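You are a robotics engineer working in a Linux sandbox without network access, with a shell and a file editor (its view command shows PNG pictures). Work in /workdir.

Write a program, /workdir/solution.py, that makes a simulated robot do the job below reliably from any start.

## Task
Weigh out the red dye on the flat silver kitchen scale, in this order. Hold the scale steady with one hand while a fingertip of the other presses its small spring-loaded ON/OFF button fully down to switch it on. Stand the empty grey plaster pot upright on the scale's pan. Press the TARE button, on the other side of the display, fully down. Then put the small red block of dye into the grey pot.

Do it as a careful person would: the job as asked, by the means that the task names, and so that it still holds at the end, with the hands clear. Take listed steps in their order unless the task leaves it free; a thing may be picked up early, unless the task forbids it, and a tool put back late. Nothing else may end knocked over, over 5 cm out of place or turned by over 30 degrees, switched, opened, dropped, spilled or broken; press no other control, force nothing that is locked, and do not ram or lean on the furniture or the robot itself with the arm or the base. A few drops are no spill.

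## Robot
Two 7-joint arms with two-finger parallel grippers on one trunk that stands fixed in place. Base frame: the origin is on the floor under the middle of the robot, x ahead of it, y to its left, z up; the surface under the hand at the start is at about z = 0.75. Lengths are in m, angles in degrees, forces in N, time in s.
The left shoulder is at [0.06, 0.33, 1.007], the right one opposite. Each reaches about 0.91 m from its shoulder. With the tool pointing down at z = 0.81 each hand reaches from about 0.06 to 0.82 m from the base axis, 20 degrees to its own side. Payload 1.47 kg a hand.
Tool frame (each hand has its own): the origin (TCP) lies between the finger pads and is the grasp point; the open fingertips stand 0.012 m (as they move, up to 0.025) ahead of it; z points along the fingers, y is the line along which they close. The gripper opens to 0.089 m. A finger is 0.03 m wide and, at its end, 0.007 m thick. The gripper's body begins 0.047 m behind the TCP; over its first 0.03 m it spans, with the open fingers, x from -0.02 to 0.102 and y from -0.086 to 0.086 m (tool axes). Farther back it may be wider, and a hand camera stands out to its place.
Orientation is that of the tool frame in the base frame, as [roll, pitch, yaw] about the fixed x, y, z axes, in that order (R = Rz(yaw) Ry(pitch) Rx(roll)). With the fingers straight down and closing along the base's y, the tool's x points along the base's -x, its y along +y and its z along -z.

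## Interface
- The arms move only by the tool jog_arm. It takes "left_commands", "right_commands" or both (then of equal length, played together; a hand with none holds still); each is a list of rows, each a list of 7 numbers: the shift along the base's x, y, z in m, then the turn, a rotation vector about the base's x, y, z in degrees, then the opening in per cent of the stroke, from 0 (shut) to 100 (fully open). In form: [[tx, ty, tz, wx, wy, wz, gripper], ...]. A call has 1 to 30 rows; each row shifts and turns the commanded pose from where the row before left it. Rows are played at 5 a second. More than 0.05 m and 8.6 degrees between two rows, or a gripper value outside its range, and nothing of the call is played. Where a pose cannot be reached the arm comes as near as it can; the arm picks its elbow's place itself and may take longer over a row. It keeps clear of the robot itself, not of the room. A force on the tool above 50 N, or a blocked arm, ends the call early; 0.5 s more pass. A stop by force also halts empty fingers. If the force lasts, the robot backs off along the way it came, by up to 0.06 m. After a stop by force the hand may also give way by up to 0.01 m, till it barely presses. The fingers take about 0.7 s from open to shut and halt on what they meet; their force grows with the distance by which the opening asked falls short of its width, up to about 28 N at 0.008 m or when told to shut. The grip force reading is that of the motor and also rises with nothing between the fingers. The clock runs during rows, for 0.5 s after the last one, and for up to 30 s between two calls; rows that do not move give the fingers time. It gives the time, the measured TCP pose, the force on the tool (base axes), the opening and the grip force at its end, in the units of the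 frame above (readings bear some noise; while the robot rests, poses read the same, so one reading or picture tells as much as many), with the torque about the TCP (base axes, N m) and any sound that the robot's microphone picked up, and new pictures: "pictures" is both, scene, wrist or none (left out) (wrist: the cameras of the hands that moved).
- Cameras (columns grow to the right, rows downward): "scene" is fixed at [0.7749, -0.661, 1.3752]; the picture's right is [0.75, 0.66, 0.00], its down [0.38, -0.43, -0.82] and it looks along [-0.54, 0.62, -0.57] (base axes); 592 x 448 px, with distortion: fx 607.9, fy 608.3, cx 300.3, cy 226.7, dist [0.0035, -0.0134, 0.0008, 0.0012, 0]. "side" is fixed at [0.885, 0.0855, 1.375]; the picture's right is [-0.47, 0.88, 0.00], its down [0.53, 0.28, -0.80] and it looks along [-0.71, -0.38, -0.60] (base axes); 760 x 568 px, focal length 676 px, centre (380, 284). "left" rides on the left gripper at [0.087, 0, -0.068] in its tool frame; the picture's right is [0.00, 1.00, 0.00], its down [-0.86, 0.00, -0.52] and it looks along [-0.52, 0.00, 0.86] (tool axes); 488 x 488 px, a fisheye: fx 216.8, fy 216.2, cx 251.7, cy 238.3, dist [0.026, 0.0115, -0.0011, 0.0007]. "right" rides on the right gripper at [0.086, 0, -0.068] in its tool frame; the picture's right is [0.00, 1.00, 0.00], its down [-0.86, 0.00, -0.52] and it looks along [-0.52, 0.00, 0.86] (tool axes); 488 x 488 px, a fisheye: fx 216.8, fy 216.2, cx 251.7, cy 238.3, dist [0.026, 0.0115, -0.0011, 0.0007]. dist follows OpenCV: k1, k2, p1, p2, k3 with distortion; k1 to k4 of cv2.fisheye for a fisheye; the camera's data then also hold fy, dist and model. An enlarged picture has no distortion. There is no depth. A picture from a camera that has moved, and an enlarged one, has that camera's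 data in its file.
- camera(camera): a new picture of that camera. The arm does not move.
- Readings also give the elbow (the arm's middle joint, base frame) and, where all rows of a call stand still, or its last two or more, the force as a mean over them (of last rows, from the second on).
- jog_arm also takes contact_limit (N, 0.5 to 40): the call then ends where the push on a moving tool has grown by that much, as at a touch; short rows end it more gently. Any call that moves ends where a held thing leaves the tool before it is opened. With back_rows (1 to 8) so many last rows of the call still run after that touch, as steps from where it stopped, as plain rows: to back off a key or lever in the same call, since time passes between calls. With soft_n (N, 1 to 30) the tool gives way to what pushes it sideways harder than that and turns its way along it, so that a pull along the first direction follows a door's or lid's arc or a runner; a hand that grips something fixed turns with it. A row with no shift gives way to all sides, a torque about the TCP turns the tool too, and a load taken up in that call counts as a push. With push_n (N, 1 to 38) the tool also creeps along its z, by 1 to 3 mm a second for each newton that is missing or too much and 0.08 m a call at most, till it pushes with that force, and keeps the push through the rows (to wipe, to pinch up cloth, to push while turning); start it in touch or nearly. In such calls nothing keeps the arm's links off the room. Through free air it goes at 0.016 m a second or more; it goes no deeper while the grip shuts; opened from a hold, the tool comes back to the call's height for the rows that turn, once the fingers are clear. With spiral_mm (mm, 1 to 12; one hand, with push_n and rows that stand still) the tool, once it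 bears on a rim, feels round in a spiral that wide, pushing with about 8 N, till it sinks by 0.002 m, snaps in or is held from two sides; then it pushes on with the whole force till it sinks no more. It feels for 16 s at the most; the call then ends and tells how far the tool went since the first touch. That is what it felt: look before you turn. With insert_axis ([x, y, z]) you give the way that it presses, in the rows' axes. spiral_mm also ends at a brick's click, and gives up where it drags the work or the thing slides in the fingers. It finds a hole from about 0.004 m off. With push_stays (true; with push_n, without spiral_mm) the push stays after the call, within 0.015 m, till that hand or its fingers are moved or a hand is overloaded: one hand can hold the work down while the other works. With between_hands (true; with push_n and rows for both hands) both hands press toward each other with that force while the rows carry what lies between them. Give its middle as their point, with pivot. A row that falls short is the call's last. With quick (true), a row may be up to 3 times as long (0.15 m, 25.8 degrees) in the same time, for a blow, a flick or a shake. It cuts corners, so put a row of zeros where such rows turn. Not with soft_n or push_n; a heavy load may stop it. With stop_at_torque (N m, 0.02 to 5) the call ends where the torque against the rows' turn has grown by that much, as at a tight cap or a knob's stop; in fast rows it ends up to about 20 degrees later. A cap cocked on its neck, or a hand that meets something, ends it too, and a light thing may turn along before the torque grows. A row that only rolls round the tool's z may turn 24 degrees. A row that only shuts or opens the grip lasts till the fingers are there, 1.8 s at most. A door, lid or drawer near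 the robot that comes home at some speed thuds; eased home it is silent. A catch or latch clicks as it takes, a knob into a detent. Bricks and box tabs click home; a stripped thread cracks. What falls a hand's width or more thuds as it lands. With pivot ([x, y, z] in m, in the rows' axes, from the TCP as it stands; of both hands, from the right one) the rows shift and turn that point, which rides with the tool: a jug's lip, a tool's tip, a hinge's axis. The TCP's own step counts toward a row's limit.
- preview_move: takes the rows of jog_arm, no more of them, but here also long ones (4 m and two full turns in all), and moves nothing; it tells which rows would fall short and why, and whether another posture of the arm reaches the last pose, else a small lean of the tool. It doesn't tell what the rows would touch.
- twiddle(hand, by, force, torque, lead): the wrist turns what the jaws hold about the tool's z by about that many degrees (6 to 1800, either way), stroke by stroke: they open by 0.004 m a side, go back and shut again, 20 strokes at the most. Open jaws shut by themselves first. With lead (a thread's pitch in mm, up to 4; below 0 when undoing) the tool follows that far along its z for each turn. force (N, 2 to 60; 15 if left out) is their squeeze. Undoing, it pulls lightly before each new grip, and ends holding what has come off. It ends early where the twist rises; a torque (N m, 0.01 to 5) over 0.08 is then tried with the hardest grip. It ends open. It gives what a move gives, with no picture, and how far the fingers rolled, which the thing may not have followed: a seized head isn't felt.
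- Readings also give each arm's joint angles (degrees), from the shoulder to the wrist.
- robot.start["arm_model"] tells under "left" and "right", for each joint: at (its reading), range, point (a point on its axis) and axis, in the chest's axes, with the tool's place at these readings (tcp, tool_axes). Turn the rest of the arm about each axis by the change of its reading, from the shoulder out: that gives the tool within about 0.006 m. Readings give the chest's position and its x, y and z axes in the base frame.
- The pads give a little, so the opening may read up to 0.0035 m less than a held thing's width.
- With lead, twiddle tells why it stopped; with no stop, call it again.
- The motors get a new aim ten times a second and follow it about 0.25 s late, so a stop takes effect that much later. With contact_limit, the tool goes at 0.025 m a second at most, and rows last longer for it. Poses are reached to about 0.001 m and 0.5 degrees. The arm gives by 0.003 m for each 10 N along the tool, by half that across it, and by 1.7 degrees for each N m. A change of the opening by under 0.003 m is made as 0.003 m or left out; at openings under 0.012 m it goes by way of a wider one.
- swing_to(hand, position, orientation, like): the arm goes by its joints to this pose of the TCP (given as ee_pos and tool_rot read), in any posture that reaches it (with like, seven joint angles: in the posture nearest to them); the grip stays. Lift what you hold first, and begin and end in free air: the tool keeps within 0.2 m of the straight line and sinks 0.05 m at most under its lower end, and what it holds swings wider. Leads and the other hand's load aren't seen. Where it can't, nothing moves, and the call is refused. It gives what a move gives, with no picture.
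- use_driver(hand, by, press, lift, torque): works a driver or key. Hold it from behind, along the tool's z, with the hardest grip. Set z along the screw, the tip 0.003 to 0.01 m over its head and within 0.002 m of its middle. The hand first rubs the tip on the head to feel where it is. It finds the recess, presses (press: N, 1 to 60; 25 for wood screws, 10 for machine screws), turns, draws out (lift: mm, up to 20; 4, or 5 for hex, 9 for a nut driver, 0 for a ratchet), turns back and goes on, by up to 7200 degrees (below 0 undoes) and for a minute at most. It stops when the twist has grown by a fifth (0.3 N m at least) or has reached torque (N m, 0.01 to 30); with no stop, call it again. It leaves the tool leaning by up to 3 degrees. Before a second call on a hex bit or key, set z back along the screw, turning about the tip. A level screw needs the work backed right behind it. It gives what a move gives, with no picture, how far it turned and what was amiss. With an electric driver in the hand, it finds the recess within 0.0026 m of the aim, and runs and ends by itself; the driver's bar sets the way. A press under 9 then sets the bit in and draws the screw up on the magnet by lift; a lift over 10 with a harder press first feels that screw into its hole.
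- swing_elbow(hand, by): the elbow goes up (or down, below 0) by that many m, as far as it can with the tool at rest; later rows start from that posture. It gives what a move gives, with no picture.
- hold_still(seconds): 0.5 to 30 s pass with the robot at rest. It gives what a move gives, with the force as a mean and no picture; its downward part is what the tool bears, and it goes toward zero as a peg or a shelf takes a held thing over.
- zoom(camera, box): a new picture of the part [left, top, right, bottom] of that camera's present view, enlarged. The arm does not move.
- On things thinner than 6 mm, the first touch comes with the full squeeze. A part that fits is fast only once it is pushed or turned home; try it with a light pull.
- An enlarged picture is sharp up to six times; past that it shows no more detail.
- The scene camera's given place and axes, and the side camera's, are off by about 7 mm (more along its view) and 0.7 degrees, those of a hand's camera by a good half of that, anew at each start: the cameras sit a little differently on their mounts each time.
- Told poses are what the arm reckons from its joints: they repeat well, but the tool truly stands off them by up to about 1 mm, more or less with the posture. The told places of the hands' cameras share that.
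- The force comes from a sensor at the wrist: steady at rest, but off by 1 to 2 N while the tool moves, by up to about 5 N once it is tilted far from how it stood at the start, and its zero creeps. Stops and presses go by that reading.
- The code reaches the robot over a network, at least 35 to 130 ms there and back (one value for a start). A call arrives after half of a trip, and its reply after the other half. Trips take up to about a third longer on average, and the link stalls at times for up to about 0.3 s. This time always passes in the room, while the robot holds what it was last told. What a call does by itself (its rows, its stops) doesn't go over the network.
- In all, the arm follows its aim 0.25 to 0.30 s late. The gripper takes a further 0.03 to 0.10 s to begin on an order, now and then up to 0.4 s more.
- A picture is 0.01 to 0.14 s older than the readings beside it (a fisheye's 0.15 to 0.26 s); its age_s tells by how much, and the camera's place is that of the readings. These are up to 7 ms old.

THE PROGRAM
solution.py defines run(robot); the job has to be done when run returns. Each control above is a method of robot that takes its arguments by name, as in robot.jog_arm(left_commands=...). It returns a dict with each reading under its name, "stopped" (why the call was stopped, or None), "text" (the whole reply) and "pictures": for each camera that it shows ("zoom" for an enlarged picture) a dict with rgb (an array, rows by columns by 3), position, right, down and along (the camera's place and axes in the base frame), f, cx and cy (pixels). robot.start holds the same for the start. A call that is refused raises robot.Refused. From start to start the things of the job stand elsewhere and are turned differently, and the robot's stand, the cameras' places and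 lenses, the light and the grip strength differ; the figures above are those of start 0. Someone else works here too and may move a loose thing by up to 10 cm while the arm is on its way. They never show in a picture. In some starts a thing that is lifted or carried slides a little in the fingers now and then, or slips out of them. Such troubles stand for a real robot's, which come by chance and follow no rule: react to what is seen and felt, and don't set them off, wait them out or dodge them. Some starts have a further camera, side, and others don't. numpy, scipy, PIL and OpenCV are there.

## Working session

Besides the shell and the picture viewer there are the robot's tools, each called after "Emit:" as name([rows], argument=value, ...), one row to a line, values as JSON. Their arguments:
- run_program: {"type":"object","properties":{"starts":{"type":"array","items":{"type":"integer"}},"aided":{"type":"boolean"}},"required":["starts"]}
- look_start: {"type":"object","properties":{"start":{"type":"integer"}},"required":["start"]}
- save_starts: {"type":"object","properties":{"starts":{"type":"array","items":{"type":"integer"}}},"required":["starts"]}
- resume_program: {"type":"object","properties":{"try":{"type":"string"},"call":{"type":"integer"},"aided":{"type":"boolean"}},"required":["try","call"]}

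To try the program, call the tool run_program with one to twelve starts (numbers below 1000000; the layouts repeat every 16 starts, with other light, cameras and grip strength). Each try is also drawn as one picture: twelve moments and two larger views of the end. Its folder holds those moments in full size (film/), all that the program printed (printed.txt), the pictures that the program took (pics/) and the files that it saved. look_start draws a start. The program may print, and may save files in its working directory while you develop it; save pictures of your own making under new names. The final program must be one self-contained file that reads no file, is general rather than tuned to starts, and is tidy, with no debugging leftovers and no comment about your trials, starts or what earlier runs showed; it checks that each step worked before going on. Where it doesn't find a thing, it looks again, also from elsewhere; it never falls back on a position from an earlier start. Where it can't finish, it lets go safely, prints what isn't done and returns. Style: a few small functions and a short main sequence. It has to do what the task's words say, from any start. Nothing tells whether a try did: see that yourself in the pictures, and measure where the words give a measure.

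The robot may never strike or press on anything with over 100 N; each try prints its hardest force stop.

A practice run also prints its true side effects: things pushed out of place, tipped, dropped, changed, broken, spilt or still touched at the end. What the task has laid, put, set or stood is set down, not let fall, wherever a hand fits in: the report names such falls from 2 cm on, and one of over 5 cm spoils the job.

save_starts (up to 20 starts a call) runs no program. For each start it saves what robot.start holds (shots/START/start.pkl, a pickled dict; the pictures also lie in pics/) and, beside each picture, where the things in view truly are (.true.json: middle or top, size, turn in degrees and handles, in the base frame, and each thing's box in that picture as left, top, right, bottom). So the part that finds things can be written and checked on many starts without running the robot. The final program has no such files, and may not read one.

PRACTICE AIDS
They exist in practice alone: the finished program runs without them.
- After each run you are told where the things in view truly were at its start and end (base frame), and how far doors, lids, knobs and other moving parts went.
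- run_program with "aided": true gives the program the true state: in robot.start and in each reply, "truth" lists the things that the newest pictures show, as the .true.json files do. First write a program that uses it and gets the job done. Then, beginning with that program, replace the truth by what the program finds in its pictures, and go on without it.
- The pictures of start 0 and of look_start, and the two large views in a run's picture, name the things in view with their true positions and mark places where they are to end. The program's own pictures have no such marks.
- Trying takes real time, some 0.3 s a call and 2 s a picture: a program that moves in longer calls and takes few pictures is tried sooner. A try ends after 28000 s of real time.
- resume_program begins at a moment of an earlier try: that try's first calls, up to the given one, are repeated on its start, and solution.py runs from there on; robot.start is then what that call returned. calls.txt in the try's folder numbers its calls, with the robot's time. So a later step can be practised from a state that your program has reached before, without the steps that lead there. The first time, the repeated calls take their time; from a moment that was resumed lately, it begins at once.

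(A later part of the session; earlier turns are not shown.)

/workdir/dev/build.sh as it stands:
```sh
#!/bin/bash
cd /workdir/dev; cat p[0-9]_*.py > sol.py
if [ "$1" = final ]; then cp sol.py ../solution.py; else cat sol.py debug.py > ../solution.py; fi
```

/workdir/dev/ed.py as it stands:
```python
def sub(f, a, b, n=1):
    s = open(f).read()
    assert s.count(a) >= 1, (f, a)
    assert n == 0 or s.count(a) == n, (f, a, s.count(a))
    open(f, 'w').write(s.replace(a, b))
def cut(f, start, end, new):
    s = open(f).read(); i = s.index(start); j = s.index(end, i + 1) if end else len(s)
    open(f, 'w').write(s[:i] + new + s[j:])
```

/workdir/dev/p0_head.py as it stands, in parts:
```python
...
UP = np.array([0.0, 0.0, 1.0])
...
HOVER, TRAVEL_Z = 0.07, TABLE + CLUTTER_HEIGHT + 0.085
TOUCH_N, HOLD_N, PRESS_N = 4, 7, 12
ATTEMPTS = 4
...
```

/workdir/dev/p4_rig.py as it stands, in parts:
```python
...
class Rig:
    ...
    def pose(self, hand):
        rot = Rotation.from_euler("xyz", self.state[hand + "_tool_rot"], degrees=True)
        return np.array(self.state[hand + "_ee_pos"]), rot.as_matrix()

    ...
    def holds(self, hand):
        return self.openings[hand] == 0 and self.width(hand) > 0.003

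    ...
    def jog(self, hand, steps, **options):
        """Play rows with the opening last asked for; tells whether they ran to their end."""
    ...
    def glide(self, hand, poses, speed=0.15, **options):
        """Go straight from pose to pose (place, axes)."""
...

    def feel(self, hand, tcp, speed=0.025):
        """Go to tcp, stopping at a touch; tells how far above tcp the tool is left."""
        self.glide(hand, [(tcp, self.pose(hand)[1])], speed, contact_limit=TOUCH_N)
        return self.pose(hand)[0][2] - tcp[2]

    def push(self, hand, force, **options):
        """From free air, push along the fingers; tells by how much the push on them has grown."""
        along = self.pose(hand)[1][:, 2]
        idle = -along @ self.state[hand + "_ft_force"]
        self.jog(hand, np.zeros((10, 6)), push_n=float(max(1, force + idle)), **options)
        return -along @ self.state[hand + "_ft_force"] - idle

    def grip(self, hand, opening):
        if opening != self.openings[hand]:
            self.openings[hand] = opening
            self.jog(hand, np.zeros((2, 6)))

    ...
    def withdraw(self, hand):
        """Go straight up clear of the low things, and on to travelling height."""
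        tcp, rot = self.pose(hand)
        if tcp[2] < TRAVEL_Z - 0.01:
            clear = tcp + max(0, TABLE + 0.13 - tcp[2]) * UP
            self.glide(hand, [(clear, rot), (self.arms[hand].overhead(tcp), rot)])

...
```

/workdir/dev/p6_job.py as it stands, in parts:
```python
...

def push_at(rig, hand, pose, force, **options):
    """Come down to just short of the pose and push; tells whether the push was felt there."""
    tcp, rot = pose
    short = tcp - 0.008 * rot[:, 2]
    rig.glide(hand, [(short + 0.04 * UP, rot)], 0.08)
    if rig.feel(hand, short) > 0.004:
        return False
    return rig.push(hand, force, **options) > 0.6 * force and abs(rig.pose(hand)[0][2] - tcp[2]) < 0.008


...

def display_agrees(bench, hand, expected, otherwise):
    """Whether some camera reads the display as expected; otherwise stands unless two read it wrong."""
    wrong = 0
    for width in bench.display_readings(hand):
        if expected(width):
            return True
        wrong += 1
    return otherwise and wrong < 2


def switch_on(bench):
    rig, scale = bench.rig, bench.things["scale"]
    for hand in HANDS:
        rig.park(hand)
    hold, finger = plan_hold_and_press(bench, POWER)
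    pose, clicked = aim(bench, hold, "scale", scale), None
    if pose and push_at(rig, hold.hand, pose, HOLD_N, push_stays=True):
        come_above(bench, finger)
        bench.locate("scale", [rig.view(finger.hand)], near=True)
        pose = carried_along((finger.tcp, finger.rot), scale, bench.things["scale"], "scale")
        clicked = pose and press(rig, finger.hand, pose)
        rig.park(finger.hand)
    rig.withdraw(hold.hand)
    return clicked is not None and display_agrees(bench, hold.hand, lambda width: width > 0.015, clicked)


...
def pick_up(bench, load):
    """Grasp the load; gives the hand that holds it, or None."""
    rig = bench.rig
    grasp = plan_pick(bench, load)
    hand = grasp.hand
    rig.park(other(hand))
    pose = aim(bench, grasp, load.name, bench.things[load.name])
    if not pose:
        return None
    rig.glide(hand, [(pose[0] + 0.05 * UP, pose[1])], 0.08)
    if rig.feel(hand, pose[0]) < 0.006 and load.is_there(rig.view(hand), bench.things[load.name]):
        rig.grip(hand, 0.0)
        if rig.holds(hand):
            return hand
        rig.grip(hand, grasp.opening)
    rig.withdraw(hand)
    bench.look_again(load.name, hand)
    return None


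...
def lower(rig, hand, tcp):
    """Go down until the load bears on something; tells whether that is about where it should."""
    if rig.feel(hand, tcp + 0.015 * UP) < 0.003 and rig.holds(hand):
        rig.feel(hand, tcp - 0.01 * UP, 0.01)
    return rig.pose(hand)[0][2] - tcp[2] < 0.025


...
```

View /workdir/dev/a.png

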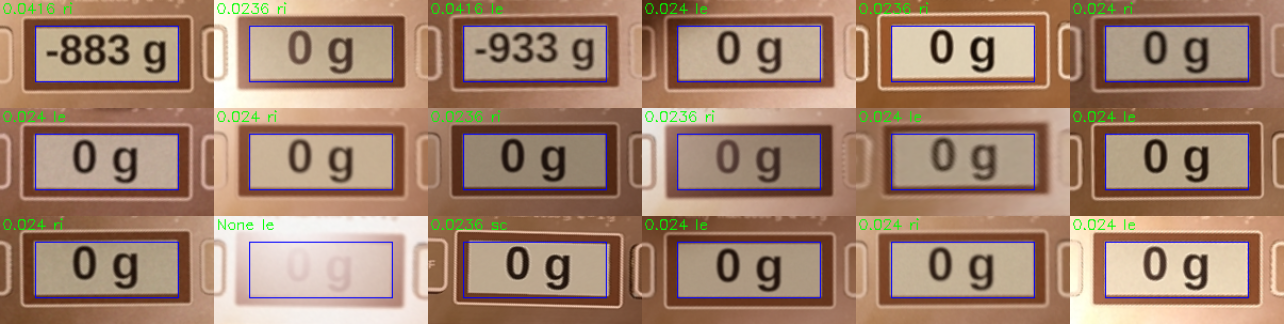

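Emit:
run_program(starts=[10,11,12,13,14,15,17,19,22], aided=true)

```text
start 10: the program ran to its end; ended at 156 s after 82 calls; force stops 0; side effects: none; picture: runs/011_start10/film.png
truly, at the start (base frame, m): kitchen scale middle [0.307, 0.158, 0.759], turned 81.0 degrees; scale power button middle [0.373, 0.098, 0.769], slid to -0.0 (shut 0.0, open 0.001); candle pot middle [0.24, -0.096, 0.777], turned -5.0 degrees; scale pan top [0.295, 0.16, 0.768], turned 81.0 degrees; tare button middle [0.388, 0.195, 0.769], slid to -0.0 (shut 0.0, open 0.001); block of candle dye middle [0.441, -0.041, 0.758], turned 123.0 degrees; cork middle [0.451, 0.314, 0.966], turned -35.0 degrees; cork middle [0.47, 0.434, 0.968], turned -15.0 degrees; cork middle [0.389, 0.319, 0.965], turned -36.0 degrees; cork middle [0.384, 0.397, 0.963], turned -1.0 degrees; cork middle [0.383, 0.474, 0.964], turned -16.0 degrees; oil bottle middle [0.451, 0.314, 0.857], turned -35.0 degrees; oil bottle middle [0.47, 0.434, 0.858], turned -15.0 degrees; oil bottle middle [0.389, 0.319, 0.856], turned -36.0 degrees; oil bottle middle [0.384, 0.397, 0.855], turned -1.0 degrees; oil bottle middle [0.383, 0.474, 0.856], turned -16.0 degrees
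truly, at the end (base frame, m): kitchen scale middle [0.307, 0.158, 0.759], turned 81.0 degrees; scale power button middle [0.373, 0.098, 0.769], slid to -0.0 (shut 0.0, open 0.001); candle pot middle [0.297, 0.162, 0.795], turned -28.0 degrees; scale pan top [0.295, 0.16, 0.768], turned 81.0 degrees; tare button middle [0.388, 0.195, 0.769], slid to -0.0 (shut 0.0, open 0.001); block of candle dye middle [0.296, 0.162, 0.784], turned 123.0 degrees; cork middle [0.47, 0.434, 0.968], turned -15.0 degrees; cork middle [0.383, 0.474, 0.964], turned -16.0 degrees; cork middle [0.384, 0.397, 0.963], turned -1.0 degrees; cork middle [0.389, 0.319, 0.965], turned -36.0 degrees; cork middle [0.451, 0.314, 0.966], turned -35.0 degrees; cork middle [0.39, 0.612, 0.963], turned -52.0 degrees; oil bottle middle [0.47, 0.434, 0.858], turned -15.0 degrees; oil bottle middle [0.383, 0.474, 0.856], turned -16.0 degrees; oil bottle middle [0.384, 0.397, 0.855], turned -1.0 degrees; oil bottle middle [0.389, 0.319, 0.856], turned -36.0 degrees
truly, parts that move: scale power button slides from 0 (shut) to 1 (open) mm: -0 at the start, -0 to 1 on the way, -0 at the end; tare button slides from 0 (shut) to 1 (open) mm: -0 at the start, -0 to 1 on the way, -0 at the end; pliers handle turns from 0 (shut) to 7 (open) degrees: -0 at the start, -0 to -0 on the way, -0 at the end

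start 11: the program ran to its end; ended at 155 s after 81 calls; force stops 0; side effects: none; picture: runs/011_start11/film.png
truly, at the start (base frame, m): kitchen scale middle [0.412, 0.024, 0.759], turned 4.0 degrees; scale power button middle [0.368, -0.054, 0.769], slid to -0.0 (shut 0.0, open 0.001); candle pot middle [0.4, -0.162, 0.777], turned -129.0 degrees; scale pan top [0.411, 0.036, 0.768], turned 4.0 degrees; tare button middle [0.466, -0.047, 0.769], slid to -0.0 (shut 0.0, open 0.001); block of candle dye middle [0.266, -0.08, 0.758], turned 147.0 degrees; cork middle [0.439, 0.319, 0.965], turned -36.0 degrees; cork middle [0.501, 0.314, 0.966], turned -35.0 degrees; cork middle [0.434, 0.397, 0.963], turned -1.0 degrees; confetti paper cup middle [0.518, -0.348, 0.784], turned -39.0 degrees; oil bottle middle [0.439, 0.319, 0.856], turned -36.0 degrees; oil bottle middle [0.501, 0.314, 0.857], turned -35.0 degrees; leaflet middle [0.401, -0.437, 0.75], its own corners [[0.322, -0.539, 0.75], [0.47, -0.546, 0.75], [0.48, -0.336, 0.75], [0.332, -0.329, 0.751]], 100% lying open; note spike middle [0.559, 0.202, 0.865], turned -28.0 degrees; cork middle [0.52, 0.434, 0.968], turned -15.0 degrees; cork middle [0.433, 0.474, 0.964], turned -16.0 degrees
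truly, at the end (base frame, m): kitchen scale middle [0.412, 0.024, 0.759], turned 4.0 degrees; scale power button middle [0.368, -0.054, 0.769], slid to -0.0 (shut 0.0, open 0.001); candle pot middle [0.414, 0.038, 0.795], turned -128.0 degrees; scale pan top [0.411, 0.036, 0.768], turned 4.0 degrees; tare button middle [0.466, -0.047, 0.769], slid to -0.0 (shut 0.0, open 0.001); block of candle dye middle [0.421, 0.035, 0.784], turned 149.0 degrees; cork middle [0.433, 0.474, 0.964], turned -16.0 degrees; cork middle [0.434, 0.397, 0.963], turned -1.0 degrees; cork middle [0.52, 0.434, 0.968], turned -15.0 degrees; cork middle [0.439, 0.319, 0.965], turned -36.0 degrees; cork middle [0.501, 0.314, 0.966], turned -35.0 degrees; cork middle [0.44, 0.612, 0.963], turned -52.0 degrees; oil bottle middle [0.433, 0.474, 0.856], turned -16.0 degrees; oil bottle middle [0.434, 0.397, 0.855], turned -1.0 degrees; oil bottle middle [0.52, 0.434, 0.858], turned -15.0 degrees; oil bottle middle [0.439, 0.319, 0.856], turned -36.0 degrees
truly, parts that move: scale power button slides from 0 (shut) to 1 (open) mm: -0 at the start, -0 to 1 on the way, -0 at the end; tare button slides from 0 (shut) to 1 (open) mm: -0 at the start, -0 to 1 on the way, -0 at the end; pliers handle turns from 0 (shut) to 7 (open) degrees: -0 at the start, -0 to -0 on the way, -0 at the end

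start 12: the program ran to its end; ended at 154 s after 81 calls; force stops 0; side effects: none; picture: runs/011_start12/film.png
truly, at the start (base frame, m): kitchen scale middle [0.335, 0.065, 0.759], turned 102.0 degrees; scale power button middle [0.418, 0.032, 0.769], slid to -0.0 (shut 0.0, open 0.001); candle pot middle [0.421, -0.206, 0.777], turned -156.0 degrees; scale pan top [0.323, 0.063, 0.768], turned 102.0 degrees; tare button middle [0.398, 0.128, 0.769], slid to -0.0 (shut 0.0, open 0.001); block of candle dye middle [0.292, -0.279, 0.758], turned -93.0 degrees; cork middle [0.389, 0.319, 0.965], turned -36.0 degrees; cork middle [0.451, 0.314, 0.966], turned -35.0 degrees; cork middle [0.384, 0.397, 0.963], turned -1.0 degrees; confetti paper cup middle [0.468, -0.348, 0.784], turned -39.0 degrees; oil bottle middle [0.389, 0.319, 0.856], turned -36.0 degrees; oil bottle middle [0.451, 0.314, 0.857], turned -35.0 degrees; note spike middle [0.509, 0.202, 0.865], turned -28.0 degrees; red-taped note spike middle [0.573, -0.154, 0.866], turned -37.0 degrees; cork middle [0.47, 0.434, 0.968], turned -15.0 degrees; leaflet middle [0.351, -0.437, 0.75], its own corners [[0.272, -0.539, 0.75], [0.42, -0.546, 0.75], [0.43, -0.336, 0.75], [0.282, -0.329, 0.751]], 100% lying open
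truly, at the end (base frame, m): kitchen scale middle [0.335, 0.065, 0.759], turned 102.0 degrees; scale power button middle [0.418, 0.032, 0.769], slid to -0.0 (shut 0.0, open 0.001); candle pot middle [0.319, 0.065, 0.795], turned -158.0 degrees; scale pan top [0.323, 0.063, 0.768], turned 102.0 degrees; tare button middle [0.398, 0.128, 0.769], slid to -0.0 (shut 0.0, open 0.001); block of candle dye middle [0.315, 0.057, 0.784], turned -94.0 degrees; cork middle [0.47, 0.434, 0.968], turned -15.0 degrees; cork middle [0.383, 0.474, 0.964], turned -16.0 degrees; cork middle [0.384, 0.397, 0.963], turned -1.0 degrees; cork middle [0.389, 0.319, 0.965], turned -36.0 degrees; cork middle [0.451, 0.314, 0.966], turned -35.0 degrees; cork middle [0.39, 0.612, 0.963], turned -52.0 degrees; oil bottle middle [0.47, 0.434, 0.858], turned -15.0 degrees; oil bottle middle [0.383, 0.474, 0.856], turned -16.0 degrees; oil bottle middle [0.384, 0.397, 0.855], turned -1.0 degrees; oil bottle middle [0.389, 0.319, 0.856], turned -36.0 degrees
truly, parts that move: scale power button slides from 0 (shut) to 1 (open) mm: -0 at the start, -0 to 1 on the way, -0 at the end; tare button slides from 0 (shut) to 1 (open) mm: -0 at the start, -0 to 1 on the way, -0 at the end; pliers handle turns from 0 (shut) to 7 (open) degrees: -0 at the start, -0 to -0 on the way, -0 at the end

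start 13: the program ran to its end; ended at 157 s after 83 calls; force stops 0; side effects: none; picture: runs/011_start13/film.png
truly, at the start (base frame, m): kitchen scale middle [0.319, 0.035, 0.759], turned 67.0 degrees; scale power button middle [0.369, -0.039, 0.769], slid to -0.0 (shut 0.0, open 0.001); candle pot middle [0.314, -0.367, 0.777], turned -164.0 degrees; scale pan top [0.308, 0.04, 0.768], turned 67.0 degrees; tare button middle [0.407, 0.052, 0.769], slid to -0.0 (shut 0.0, open 0.001); block of candle dye middle [0.242, -0.156, 0.758], turned -37.0 degrees; cork middle [0.389, 0.219, 0.965], turned -36.0 degrees; cork middle [0.451, 0.214, 0.966], turned -35.0 degrees; cork middle [0.384, 0.297, 0.963], turned -1.0 degrees; oil bottle middle [0.389, 0.219, 0.856], turned -36.0 degrees; oil bottle middle [0.451, 0.214, 0.857], turned -35.0 degrees; cork middle [0.47, 0.334, 0.968], turned -15.0 degrees; note spike middle [0.509, 0.102, 0.865], turned -28.0 degrees; confetti paper cup middle [0.468, -0.448, 0.784], turned -39.0 degrees; oil bottle middle [0.384, 0.297, 0.855], turned -1.0 degrees; cork middle [0.383, 0.374, 0.964], turned -16.0 degrees
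truly, at the end (base frame, m): kitchen scale middle [0.319, 0.035, 0.759], turned 67.0 degrees; scale power button middle [0.369, -0.039, 0.769], slid to -0.0 (shut 0.0, open 0.001); candle pot middle [0.312, 0.041, 0.795], turned -159.0 degrees; scale pan top [0.308, 0.04, 0.768], turned 67.0 degrees; tare button middle [0.407, 0.052, 0.769], slid to -0.0 (shut 0.0, open 0.001); block of candle dye middle [0.313, 0.041, 0.784], turned -37.0 degrees; cork middle [0.39, 0.512, 0.963], turned -52.0 degrees; cork middle [0.383, 0.374, 0.964], turned -16.0 degrees; cork middle [0.47, 0.334, 0.968], turned -15.0 degrees; cork middle [0.384, 0.297, 0.963], turned -1.0 degrees; cork middle [0.389, 0.219, 0.965], turned -36.0 degrees; cork middle [0.451, 0.214, 0.966], turned -35.0 degrees; oil bottle middle [0.39, 0.512, 0.855], turned -52.0 degrees; oil bottle middle [0.383, 0.374, 0.856], turned -16.0 degrees; oil bottle middle [0.47, 0.334, 0.858], turned -15.0 degrees; oil bottle middle [0.384, 0.297, 0.855], turned -1.0 degrees
truly, parts that move: scale power button slides from 0 (shut) to 1 (open) mm: -0 at the start, -0 to 1 on the way, -0 at the end; tare button slides from 0 (shut) to 1 (open) mm: -0 at the start, -0 to 1 on the way, -0 at the end; pliers handle turns from 0 (shut) to 7 (open) degrees: -0 at the start, -0 to -0 on the way, -0 at the end

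start 14: the program ran to its end; ended at 150 s after 81 calls; force stops 1, the hardest at 50 N; side effects: none; picture: runs/011_start14/film.png
truly, at the start (base frame, m): kitchen scale middle [0.319, 0.048, 0.759], turned 66.0 degrees; scale power button middle [0.368, -0.027, 0.769], slid to -0.0 (shut 0.0, open 0.001); candle pot middle [0.427, -0.183, 0.777], turned 63.0 degrees; scale pan top [0.308, 0.053, 0.768], turned 66.0 degrees; tare button middle [0.407, 0.063, 0.769], slid to -0.0 (shut 0.0, open 0.001); block of candle dye middle [0.298, -0.395, 0.758], turned 155.0 degrees; cork middle [0.389, 0.219, 0.965], turned -36.0 degrees; cork middle [0.451, 0.214, 0.966], turned -35.0 degrees; cork middle [0.384, 0.297, 0.963], turned -1.0 degrees; cork middle [0.47, 0.334, 0.968], turned -15.0 degrees; oil bottle middle [0.389, 0.219, 0.856], turned -36.0 degrees; oil bottle middle [0.451, 0.214, 0.857], turned -35.0 degrees; cork middle [0.383, 0.374, 0.964], turned -16.0 degrees; confetti paper cup middle [0.468, -0.448, 0.784], turned -39.0 degrees; oil bottle middle [0.384, 0.297, 0.855], turned -1.0 degrees; red-taped note spike middle [0.573, -0.254, 0.866], turned -37.0 degrees
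truly, at the end (base frame, m): kitchen scale middle [0.319, 0.048, 0.759], turned 66.0 degrees; scale power button middle [0.368, -0.027, 0.769], slid to -0.0 (shut 0.0, open 0.001); candle pot middle [0.309, 0.055, 0.795], turned 63.0 degrees; scale pan top [0.308, 0.053, 0.768], turned 66.0 degrees; tare button middle [0.407, 0.063, 0.769], slid to -0.0 (shut 0.0, open 0.001); block of candle dye middle [0.311, 0.055, 0.784], turned 155.0 degrees; cork middle [0.39, 0.512, 0.963], turned -52.0 degrees; cork middle [0.383, 0.374, 0.964], turned -16.0 degrees; cork middle [0.47, 0.334, 0.968], turned -15.0 degrees; cork middle [0.384, 0.297, 0.963], turned -1.0 degrees; cork middle [0.389, 0.219, 0.965], turned -36.0 degrees; cork middle [0.451, 0.214, 0.966], turned -35.0 degrees; oil bottle middle [0.39, 0.512, 0.855], turned -52.0 degrees; oil bottle middle [0.383, 0.374, 0.856], turned -16.0 degrees; oil bottle middle [0.47, 0.334, 0.858], turned -15.0 degrees; oil bottle middle [0.384, 0.297, 0.855], turned -1.0 degrees
truly, parts that move: scale power button slides from 0 (shut) to 1 (open) mm: -0 at the start, -0 to 0.9 on the way, -0 at the end; tare button slides from 0 (shut) to 1 (open) mm: -0 at the start, -0 to 1 on the way, -0 at the end; pliers handle turns from 0 (shut) to 7 (open) degrees: -0 at the start, -0 to -0 on the way, -0 at the end
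    63.1 push<push_at<press r [0.3678, -0.025, 0.7938] F [0.5, 0.0, 1.7] w 0.0 [41, 10, 4, 136, -1, 33, 45] HEARD click STOP row 4 (right hand): the f

start 15: the program ran to its end; ended at 158 s after 86 calls; force stops 0; side effects: none; picture: runs/011_start15/film.png
truly, at the start (base frame, m): kitchen scale middle [0.303, 0.154, 0.759], turned -76.0 degrees; scale power button middle [0.219, 0.183, 0.769], slid to -0.0 (shut 0.0, open 0.001); candle pot middle [0.396, -0.115, 0.777], turned 121.0 degrees; scale pan top [0.315, 0.157, 0.768], turned -76.0 degrees; tare button middle [0.243, 0.088, 0.769], slid to -0.0 (shut 0.0, open 0.001); block of candle dye middle [0.304, -0.237, 0.758], turned 59.0 degrees; cork middle [0.451, 0.314, 0.966], turned -35.0 degrees; cork middle [0.389, 0.319, 0.965], turned -36.0 degrees; cork middle [0.384, 0.397, 0.963], turned -1.0 degrees; oil bottle middle [0.451, 0.314, 0.857], turned -35.0 degrees; oil bottle middle [0.389, 0.319, 0.856], turned -36.0 degrees; cork middle [0.47, 0.434, 0.968], turned -15.0 degrees; note spike middle [0.509, 0.202, 0.865], turned -28.0 degrees; red-taped note spike middle [0.573, -0.154, 0.866], turned -37.0 degrees; confetti paper cup middle [0.468, -0.348, 0.784], turned -39.0 degrees; cork middle [0.383, 0.474, 0.964], turned -16.0 degrees
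truly, at the end (base frame, m): kitchen scale middle [0.303, 0.154, 0.759], turned -76.0 degrees; scale power button middle [0.219, 0.183, 0.769], slid to -0.0 (shut 0.0, open 0.001); candle pot middle [0.314, 0.157, 0.795], turned 128.0 degrees; scale pan top [0.315, 0.157, 0.768], turned -76.0 degrees; tare button middle [0.243, 0.088, 0.769], slid to -0.0 (shut 0.0, open 0.001); block of candle dye middle [0.316, 0.159, 0.784], turned 59.0 degrees; cork middle [0.383, 0.474, 0.964], turned -16.0 degrees; cork middle [0.384, 0.397, 0.963], turned -1.0 degrees; cork middle [0.389, 0.319, 0.965], turned -36.0 degrees; cork middle [0.451, 0.314, 0.966], turned -35.0 degrees; oil bottle middle [0.47, 0.434, 0.858], turned -15.0 degrees; oil bottle middle [0.383, 0.474, 0.856], turned -16.0 degrees; oil bottle middle [0.384, 0.397, 0.855], turned -1.0 degrees; oil bottle middle [0.389, 0.319, 0.856], turned -36.0 degrees; oil bottle middle [0.451, 0.314, 0.857], turned -35.0 degrees; oil bottle middle [0.39, 0.612, 0.855], turned -52.0 degrees
truly, parts that move: scale power button slides from 0 (shut) to 1 (open) mm: -0 at the start, -0 to 1 on the way, -0 at the end; tare button slides from 0 (shut) to 1 (open) mm: -0 at the start, -0 to 1 on the way, -0 at the end; pliers handle turns from 0 (shut) to 7 (open) degrees: -0 at the start, -0 to -0 on the way, -0 at the end

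start 17: the program ran to its end; ended at 157 s after 82 calls; force stops 0; side effects: none; picture: runs/011_start17/film.png
truly, at the start (base frame, m): kitchen scale middle [0.313, 0.077, 0.759], turned -76.0 degrees; scale power button middle [0.229, 0.106, 0.769], slid to -0.0 (shut 0.0, open 0.001); candle pot middle [0.32, -0.247, 0.777], turned -32.0 degrees; scale pan top [0.325, 0.08, 0.768], turned -76.0 degrees; tare button middle [0.253, 0.011, 0.769], slid to -0.0 (shut 0.0, open 0.001); block of candle dye middle [0.346, -0.085, 0.758], turned -50.0 degrees; cork middle [0.451, 0.314, 0.966], turned -35.0 degrees; cork middle [0.389, 0.319, 0.965], turned -36.0 degrees; oil bottle middle [0.451, 0.314, 0.857], turned -35.0 degrees; note spike middle [0.509, 0.202, 0.865], turned -28.0 degrees; oil bottle middle [0.389, 0.319, 0.856], turned -36.0 degrees; cork middle [0.47, 0.434, 0.968], turned -15.0 degrees; confetti paper cup middle [0.468, -0.348, 0.784], turned -39.0 degrees; note spike middle [0.661, 0.121, 0.865], turned -34.0 degrees; note spike middle [0.642, 0.209, 0.865], turned -32.0 degrees; pliers handle middle [0.571, 0.323, 0.762], turned to -0.0 degrees (shut 0.0, open 7.0)
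truly, at the end (base frame, m): kitchen scale middle [0.313, 0.077, 0.759], turned -75.0 degrees; scale power button middle [0.229, 0.106, 0.769], slid to -0.0 (shut 0.0, open 0.001); candle pot middle [0.324, 0.082, 0.795], turned -1.0 degrees; scale pan top [0.325, 0.08, 0.768], turned -75.0 degrees; tare button middle [0.253, 0.011, 0.769], slid to -0.0 (shut 0.0, open 0.001); block of candle dye middle [0.325, 0.081, 0.784], turned -50.0 degrees; cork middle [0.47, 0.434, 0.968], turned -15.0 degrees; cork middle [0.383, 0.474, 0.964], turned -16.0 degrees; cork middle [0.384, 0.397, 0.963], turned -1.0 degrees; cork middle [0.389, 0.319, 0.965], turned -36.0 degrees; cork middle [0.451, 0.314, 0.966], turned -35.0 degrees; cork middle [0.39, 0.612, 0.963], turned -52.0 degrees; oil bottle middle [0.47, 0.434, 0.858], turned -15.0 degrees; oil bottle middle [0.383, 0.474, 0.856], turned -16.0 degrees; oil bottle middle [0.384, 0.397, 0.855], turned -1.0 degrees; oil bottle middle [0.389, 0.319, 0.856], turned -36.0 degrees
truly, parts that move: scale power button slides from 0 (shut) to 1 (open) mm: -0 at the start, -0 to 1 on the way, -0 at the end; tare button slides from 0 (shut) to 1 (open) mm: -0 at the start, -0 to 1 on the way, -0 at the end; pliers handle turns from 0 (shut) to 7 (open) degrees: -0 at the start, -0 to -0 on the way, -0 at the end

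start 19: the program ran to its end; ended at 185 s after 95 calls; force stops 0; side effects: none; picture: runs/011_start19/film.png
truly, at the start (base frame, m): kitchen scale middle [0.327, 0.091, 0.759], turned 173.0 degrees; scale power button middle [0.384, 0.159, 0.769], slid to -0.0 (shut 0.0, open 0.001); candle pot middle [0.453, -0.12, 0.777], turned -93.0 degrees; scale pan top [0.326, 0.079, 0.768], turned 173.0 degrees; tare button middle [0.287, 0.171, 0.769], slid to -0.0 (shut 0.0, open 0.001); block of candle dye middle [0.213, -0.093, 0.758], turned 103.0 degrees; cork middle [0.451, 0.264, 0.966], turned -35.0 degrees; cork middle [0.389, 0.269, 0.965], turned -36.0 degrees; cork middle [0.384, 0.347, 0.963], turned -1.0 degrees; cork middle [0.47, 0.384, 0.968], turned -15.0 degrees; oil bottle middle [0.451, 0.264, 0.857], turned -35.0 degrees; oil bottle middle [0.389, 0.269, 0.856], turned -36.0 degrees; cork middle [0.383, 0.424, 0.964], turned -16.0 degrees; oil bottle middle [0.384, 0.347, 0.855], turned -1.0 degrees; note spike middle [0.509, 0.152, 0.865], turned -28.0 degrees; oil bottle middle [0.47, 0.384, 0.858], turned -15.0 degrees
truly, at the end (base frame, m): kitchen scale middle [0.328, 0.037, 0.759], turned 172.0 degrees; scale power button middle [0.387, 0.104, 0.769], slid to -0.0 (shut 0.0, open 0.001); candle pot middle [0.326, 0.024, 0.795], turned -94.0 degrees; scale pan top [0.326, 0.025, 0.768], turned 172.0 degrees; tare button middle [0.29, 0.118, 0.769], slid to -0.0 (shut 0.0, open 0.001); block of candle dye middle [0.325, 0.023, 0.784], turned 103.0 degrees; cork middle [0.383, 0.424, 0.964], turned -16.0 degrees; cork middle [0.47, 0.384, 0.968], turned -15.0 degrees; cork middle [0.384, 0.347, 0.963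], turned -1.0 degrees; cork middle [0.39, 0.562, 0.963], turned -52.0 degrees; cork middle [0.389, 0.269, 0.965], turned -36.0 degrees; cork middle [0.451, 0.264, 0.966], turned -35.0 degrees; oil bottle middle [0.383, 0.424, 0.856], turned -16.0 degrees; oil bottle middle [0.47, 0.384, 0.858], turned -15.0 degrees; oil bottle middle [0.384, 0.347, 0.855], turned -1.0 degrees; oil bottle middle [0.39, 0.562, 0.855], turned -52.0 degrees
truly, parts that move: scale power button slides from 0 (shut) to 1 (open) mm: -0 at the start, -0 to 1 on the way, -0 at the end; tare button slides from 0 (shut) to 1 (open) mm: -0 at the start, -0 to 1 on the way, -0 at the end; pliers handle turns from 0 (shut) to 7 (open) degrees: -0 at the start, -0 to -0 on the way, -0 at the end
STEP switch the scale on False

start 22: the program ran to its end; ended at 155 s after 80 calls; force stops 0; side effects: none; picture: runs/011_start22/film.png
truly, at the start (base frame, m): kitchen scale middle [0.445, -0.012, 0.759], turned 99.0 degrees; scale power button middle [0.526, -0.049, 0.769], slid to -0.0 (shut 0.0, open 0.001); candle pot middle [0.256, -0.286, 0.777], turned 148.0 degrees; scale pan top [0.433, -0.014, 0.768], turned 99.0 degrees; tare button middle [0.511, 0.048, 0.769], slid to -0.0 (shut 0.0, open 0.001); block of candle dye middle [0.308, -0.148, 0.758], turned 79.0 degrees; cork middle [0.389, 0.269, 0.965], turned -36.0 degrees; cork middle [0.451, 0.264, 0.966], turned -35.0 degrees; cork middle [0.384, 0.347, 0.963], turned -1.0 degrees; oil bottle middle [0.389, 0.269, 0.856], turned -36.0 degrees; oil bottle middle [0.451, 0.264, 0.857], turned -35.0 degrees; cork middle [0.47, 0.384, 0.968], turned -15.0 degrees; cork middle [0.383, 0.424, 0.964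], turned -16.0 degrees; note spike middle [0.509, 0.152, 0.865], turned -28.0 degrees; confetti paper cup middle [0.468, -0.398, 0.784], turned -39.0 degrees; oil bottle middle [0.384, 0.347, 0.855], turned -1.0 degrees
truly, at the end (base frame, m): kitchen scale middle [0.445, -0.012, 0.759], turned 99.0 degrees; scale power button middle [0.526, -0.049, 0.769], slid to -0.0 (shut 0.0, open 0.001); candle pot middle [0.431, -0.012, 0.795], turned 147.0 degrees; scale pan top [0.433, -0.014, 0.768], turned 99.0 degrees; tare button middle [0.511, 0.048, 0.769], slid to -0.0 (shut 0.0, open 0.001); block of candle dye middle [0.432, -0.012, 0.784], turned 78.0 degrees; cork middle [0.383, 0.424, 0.964], turned -16.0 degrees; cork middle [0.47, 0.384, 0.968], turned -15.0 degrees; cork middle [0.384, 0.347, 0.963], turned -1.0 degrees; cork middle [0.39, 0.562, 0.963], turned -52.0 degrees; cork middle [0.389, 0.269, 0.965], turned -36.0 degrees; cork middle [0.451, 0.264, 0.966], turned -35.0 degrees; oil bottle middle [0.383, 0.424, 0.856], turned -16.0 degrees; oil bottle middle [0.47, 0.384, 0.858], turned -15.0 degrees; oil bottle middle [0.384, 0.347, 0.855], turned -1.0 degrees; oil bottle middle [0.39, 0.562, 0.855], turned -52.0 degrees
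truly, parts that move: scale power button slides from 0 (shut) to 1 (open) mm: -0 at the start, -0 to 1 on the way, -0 at the end; tare button slides from 0 (shut) to 1 (open) mm: -0 at the start, -0 to 1 on the way, -0 at the end; pliers handle turns from 0 (shut) to 7 (open) degrees: -0 at the start, -0 to -0 on the way, -0 at the end
```

```bash
cd /workdir/dev; grep -h -E "THERE" ../runs/011*/log.txt | awk '{printf "%s %s; ", $2, $5}'; echo; grep -h -B3 -A3 "STOP row 4" ../runs/011_start14/log.txt | cut -c1-200; grep -h "LIKE-OFF" ../runs/0{09,11}*/log.txt | awk '{print $NF}' | sort -n | uniq -c | tr '\n' ';'; python3 - <<'E'
from ed import *
cut('p6_job.py', 'def push_at', 'def display_agrees', '''def touch(rig, hand, pose, force):
    """Come down on the pose, slowly at the end, until the force is felt; tells whether it was felt there."""
    tcp, rot = pose
    rig.glide(hand, [(tcp + 0.05 * UP, rot)], 0.08)
    return not rig.feel(hand, tcp + 0.005 * UP) and rig.feel(hand, tcp - 0.01 * UP, CREEP, force)


def press(rig, hand, pose):
    """Press a button fully down and let it go; tells whether it clicked and took the full push."""
    clicked = touch(rig, hand, pose, PRESS_N) and "click" in str(rig.state.get("heard"))
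    rig.withdraw(hand)
    return clicked


''')
sub('p6_job.py', 'if pose and push_at(rig, hold.hand, pose, HOLD_N, push_stays=True):', 'if pose and touch(rig, hold.hand, pose, TOUCH_N) and rig.hold_down(hold.hand):')
cut('p4_rig.py', '    def feel', '    def grip', '''    def feel(self, hand, tcp, speed=0.025, force=TOUCH_N):
        """Go toward tcp; tells whether a push of that force stopped the hand on its way."""
        return not self.glide(hand, [(tcp, self.pose(hand)[1])], speed, contact_limit=force)

    def hold_down(self, hand):
        """From a light touch, push along the fingers and keep pushing; tells whether the push is felt."""
        self.jog(hand, np.zeros((8, 6)), push_n=HOLD_N, push_stays=True)
        return self.bears_down(hand)

    def bears_down(self, hand):
        return self.state[hand + "_ft_force"][2] > HOLD_N / 2

''')
sub('p6_job.py', 'if rig.feel(hand, pose[0]) < 0.006 and load', 'rig.feel(hand, pose[0])\n    if rig.pose(hand)[0][2] - pose[0][2] < 0.006 and load')
sub('p6_job.py', '''    if rig.feel(hand, tcp + 0.015 * UP) < 0.003 and rig.holds(hand):
        rig.feel(hand, tcp - 0.01 * UP, 0.01)''', '''    if not rig.feel(hand, tcp + 0.015 * UP, 0.015):
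        rig.feel(hand, tcp - 0.01 * UP, CREEP)''')
sub('p6_job.py', 'clicked = pose and press(rig, finger.hand, pose)', 'if pose and rig.bears_down(hold.hand):\n            clicked = press(rig, finger.hand, pose)')
sub('p0_head.py', 'TOUCH_N, HOLD_N, PRESS_N = 4, 7, 12', 'TOUCH_N, HOLD_N, PRESS_N = 4, 7, 11\nCREEP = 0.005                         # m/s, just before a touch')
E
./build.sh
```

```text
pot 0.47; block 0.95; pot 0.54; block 0.98; pot 0.52; block 0.98; pot 0.56; block 0.98; pot 0.45; block 0.99; pot 0.44; block 0.98; pot 0.62; block 0.98; pot 0.57; block 0.98; pot 0.45; block 0.98; 
FOUND scale [15] [0.318 0.048 0.768] 67 score 0.99 err [-1.  0.  0.] yaw 1 (0.3s)
    59.4 glide<push_at<press r [0.368, -0.0269, 0.8427] F [0.3, 0.2, 0.2] w 0.0 [41, 4, 3, 135, 0, 41, 44]    
    61.8 glide<feel<push_at r [0.3672, -0.0257, 0.8023] F [0.4, -0.1, -0.2] w 0.0 [41, 9, 4, 136, -1, 34, 45]    
    63.1 push<push_at<press r [0.3678, -0.025, 0.7938] F [0.5, 0.0, 1.7] w 0.0 [41, 10, 4, 136, -1, 33, 45] HEARD click STOP row 4 (right hand): the force on the tool passed its limit at 50 N (t other
    65.7 glide<withdraw<press r [0.3677, -0.0256, 1.0695] F [0.4, -0.1, -0.4] w 0.0 [39, -9, 5, 110, 1, 79, 43]    
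    67.6 swing<park<switch_on r [0.4195, -0.4512, 1.1208] F [0.5, 0.0, -0.1] w 0.0 [-18, -18, 0, 110, 0, 88, 51]    
    70.4 glide<withdraw<switch_on l [0.228, 0.0825, 1.0694] F [0.2, -0.4, -0.2] w 0.0 [52, -35, 3, 132, 2, 84, 54]    
     28 2;     11 3;      9 4;      1 5;      2 6;      2 7;      1 8;      2 9;      1 11;      1 12;
```

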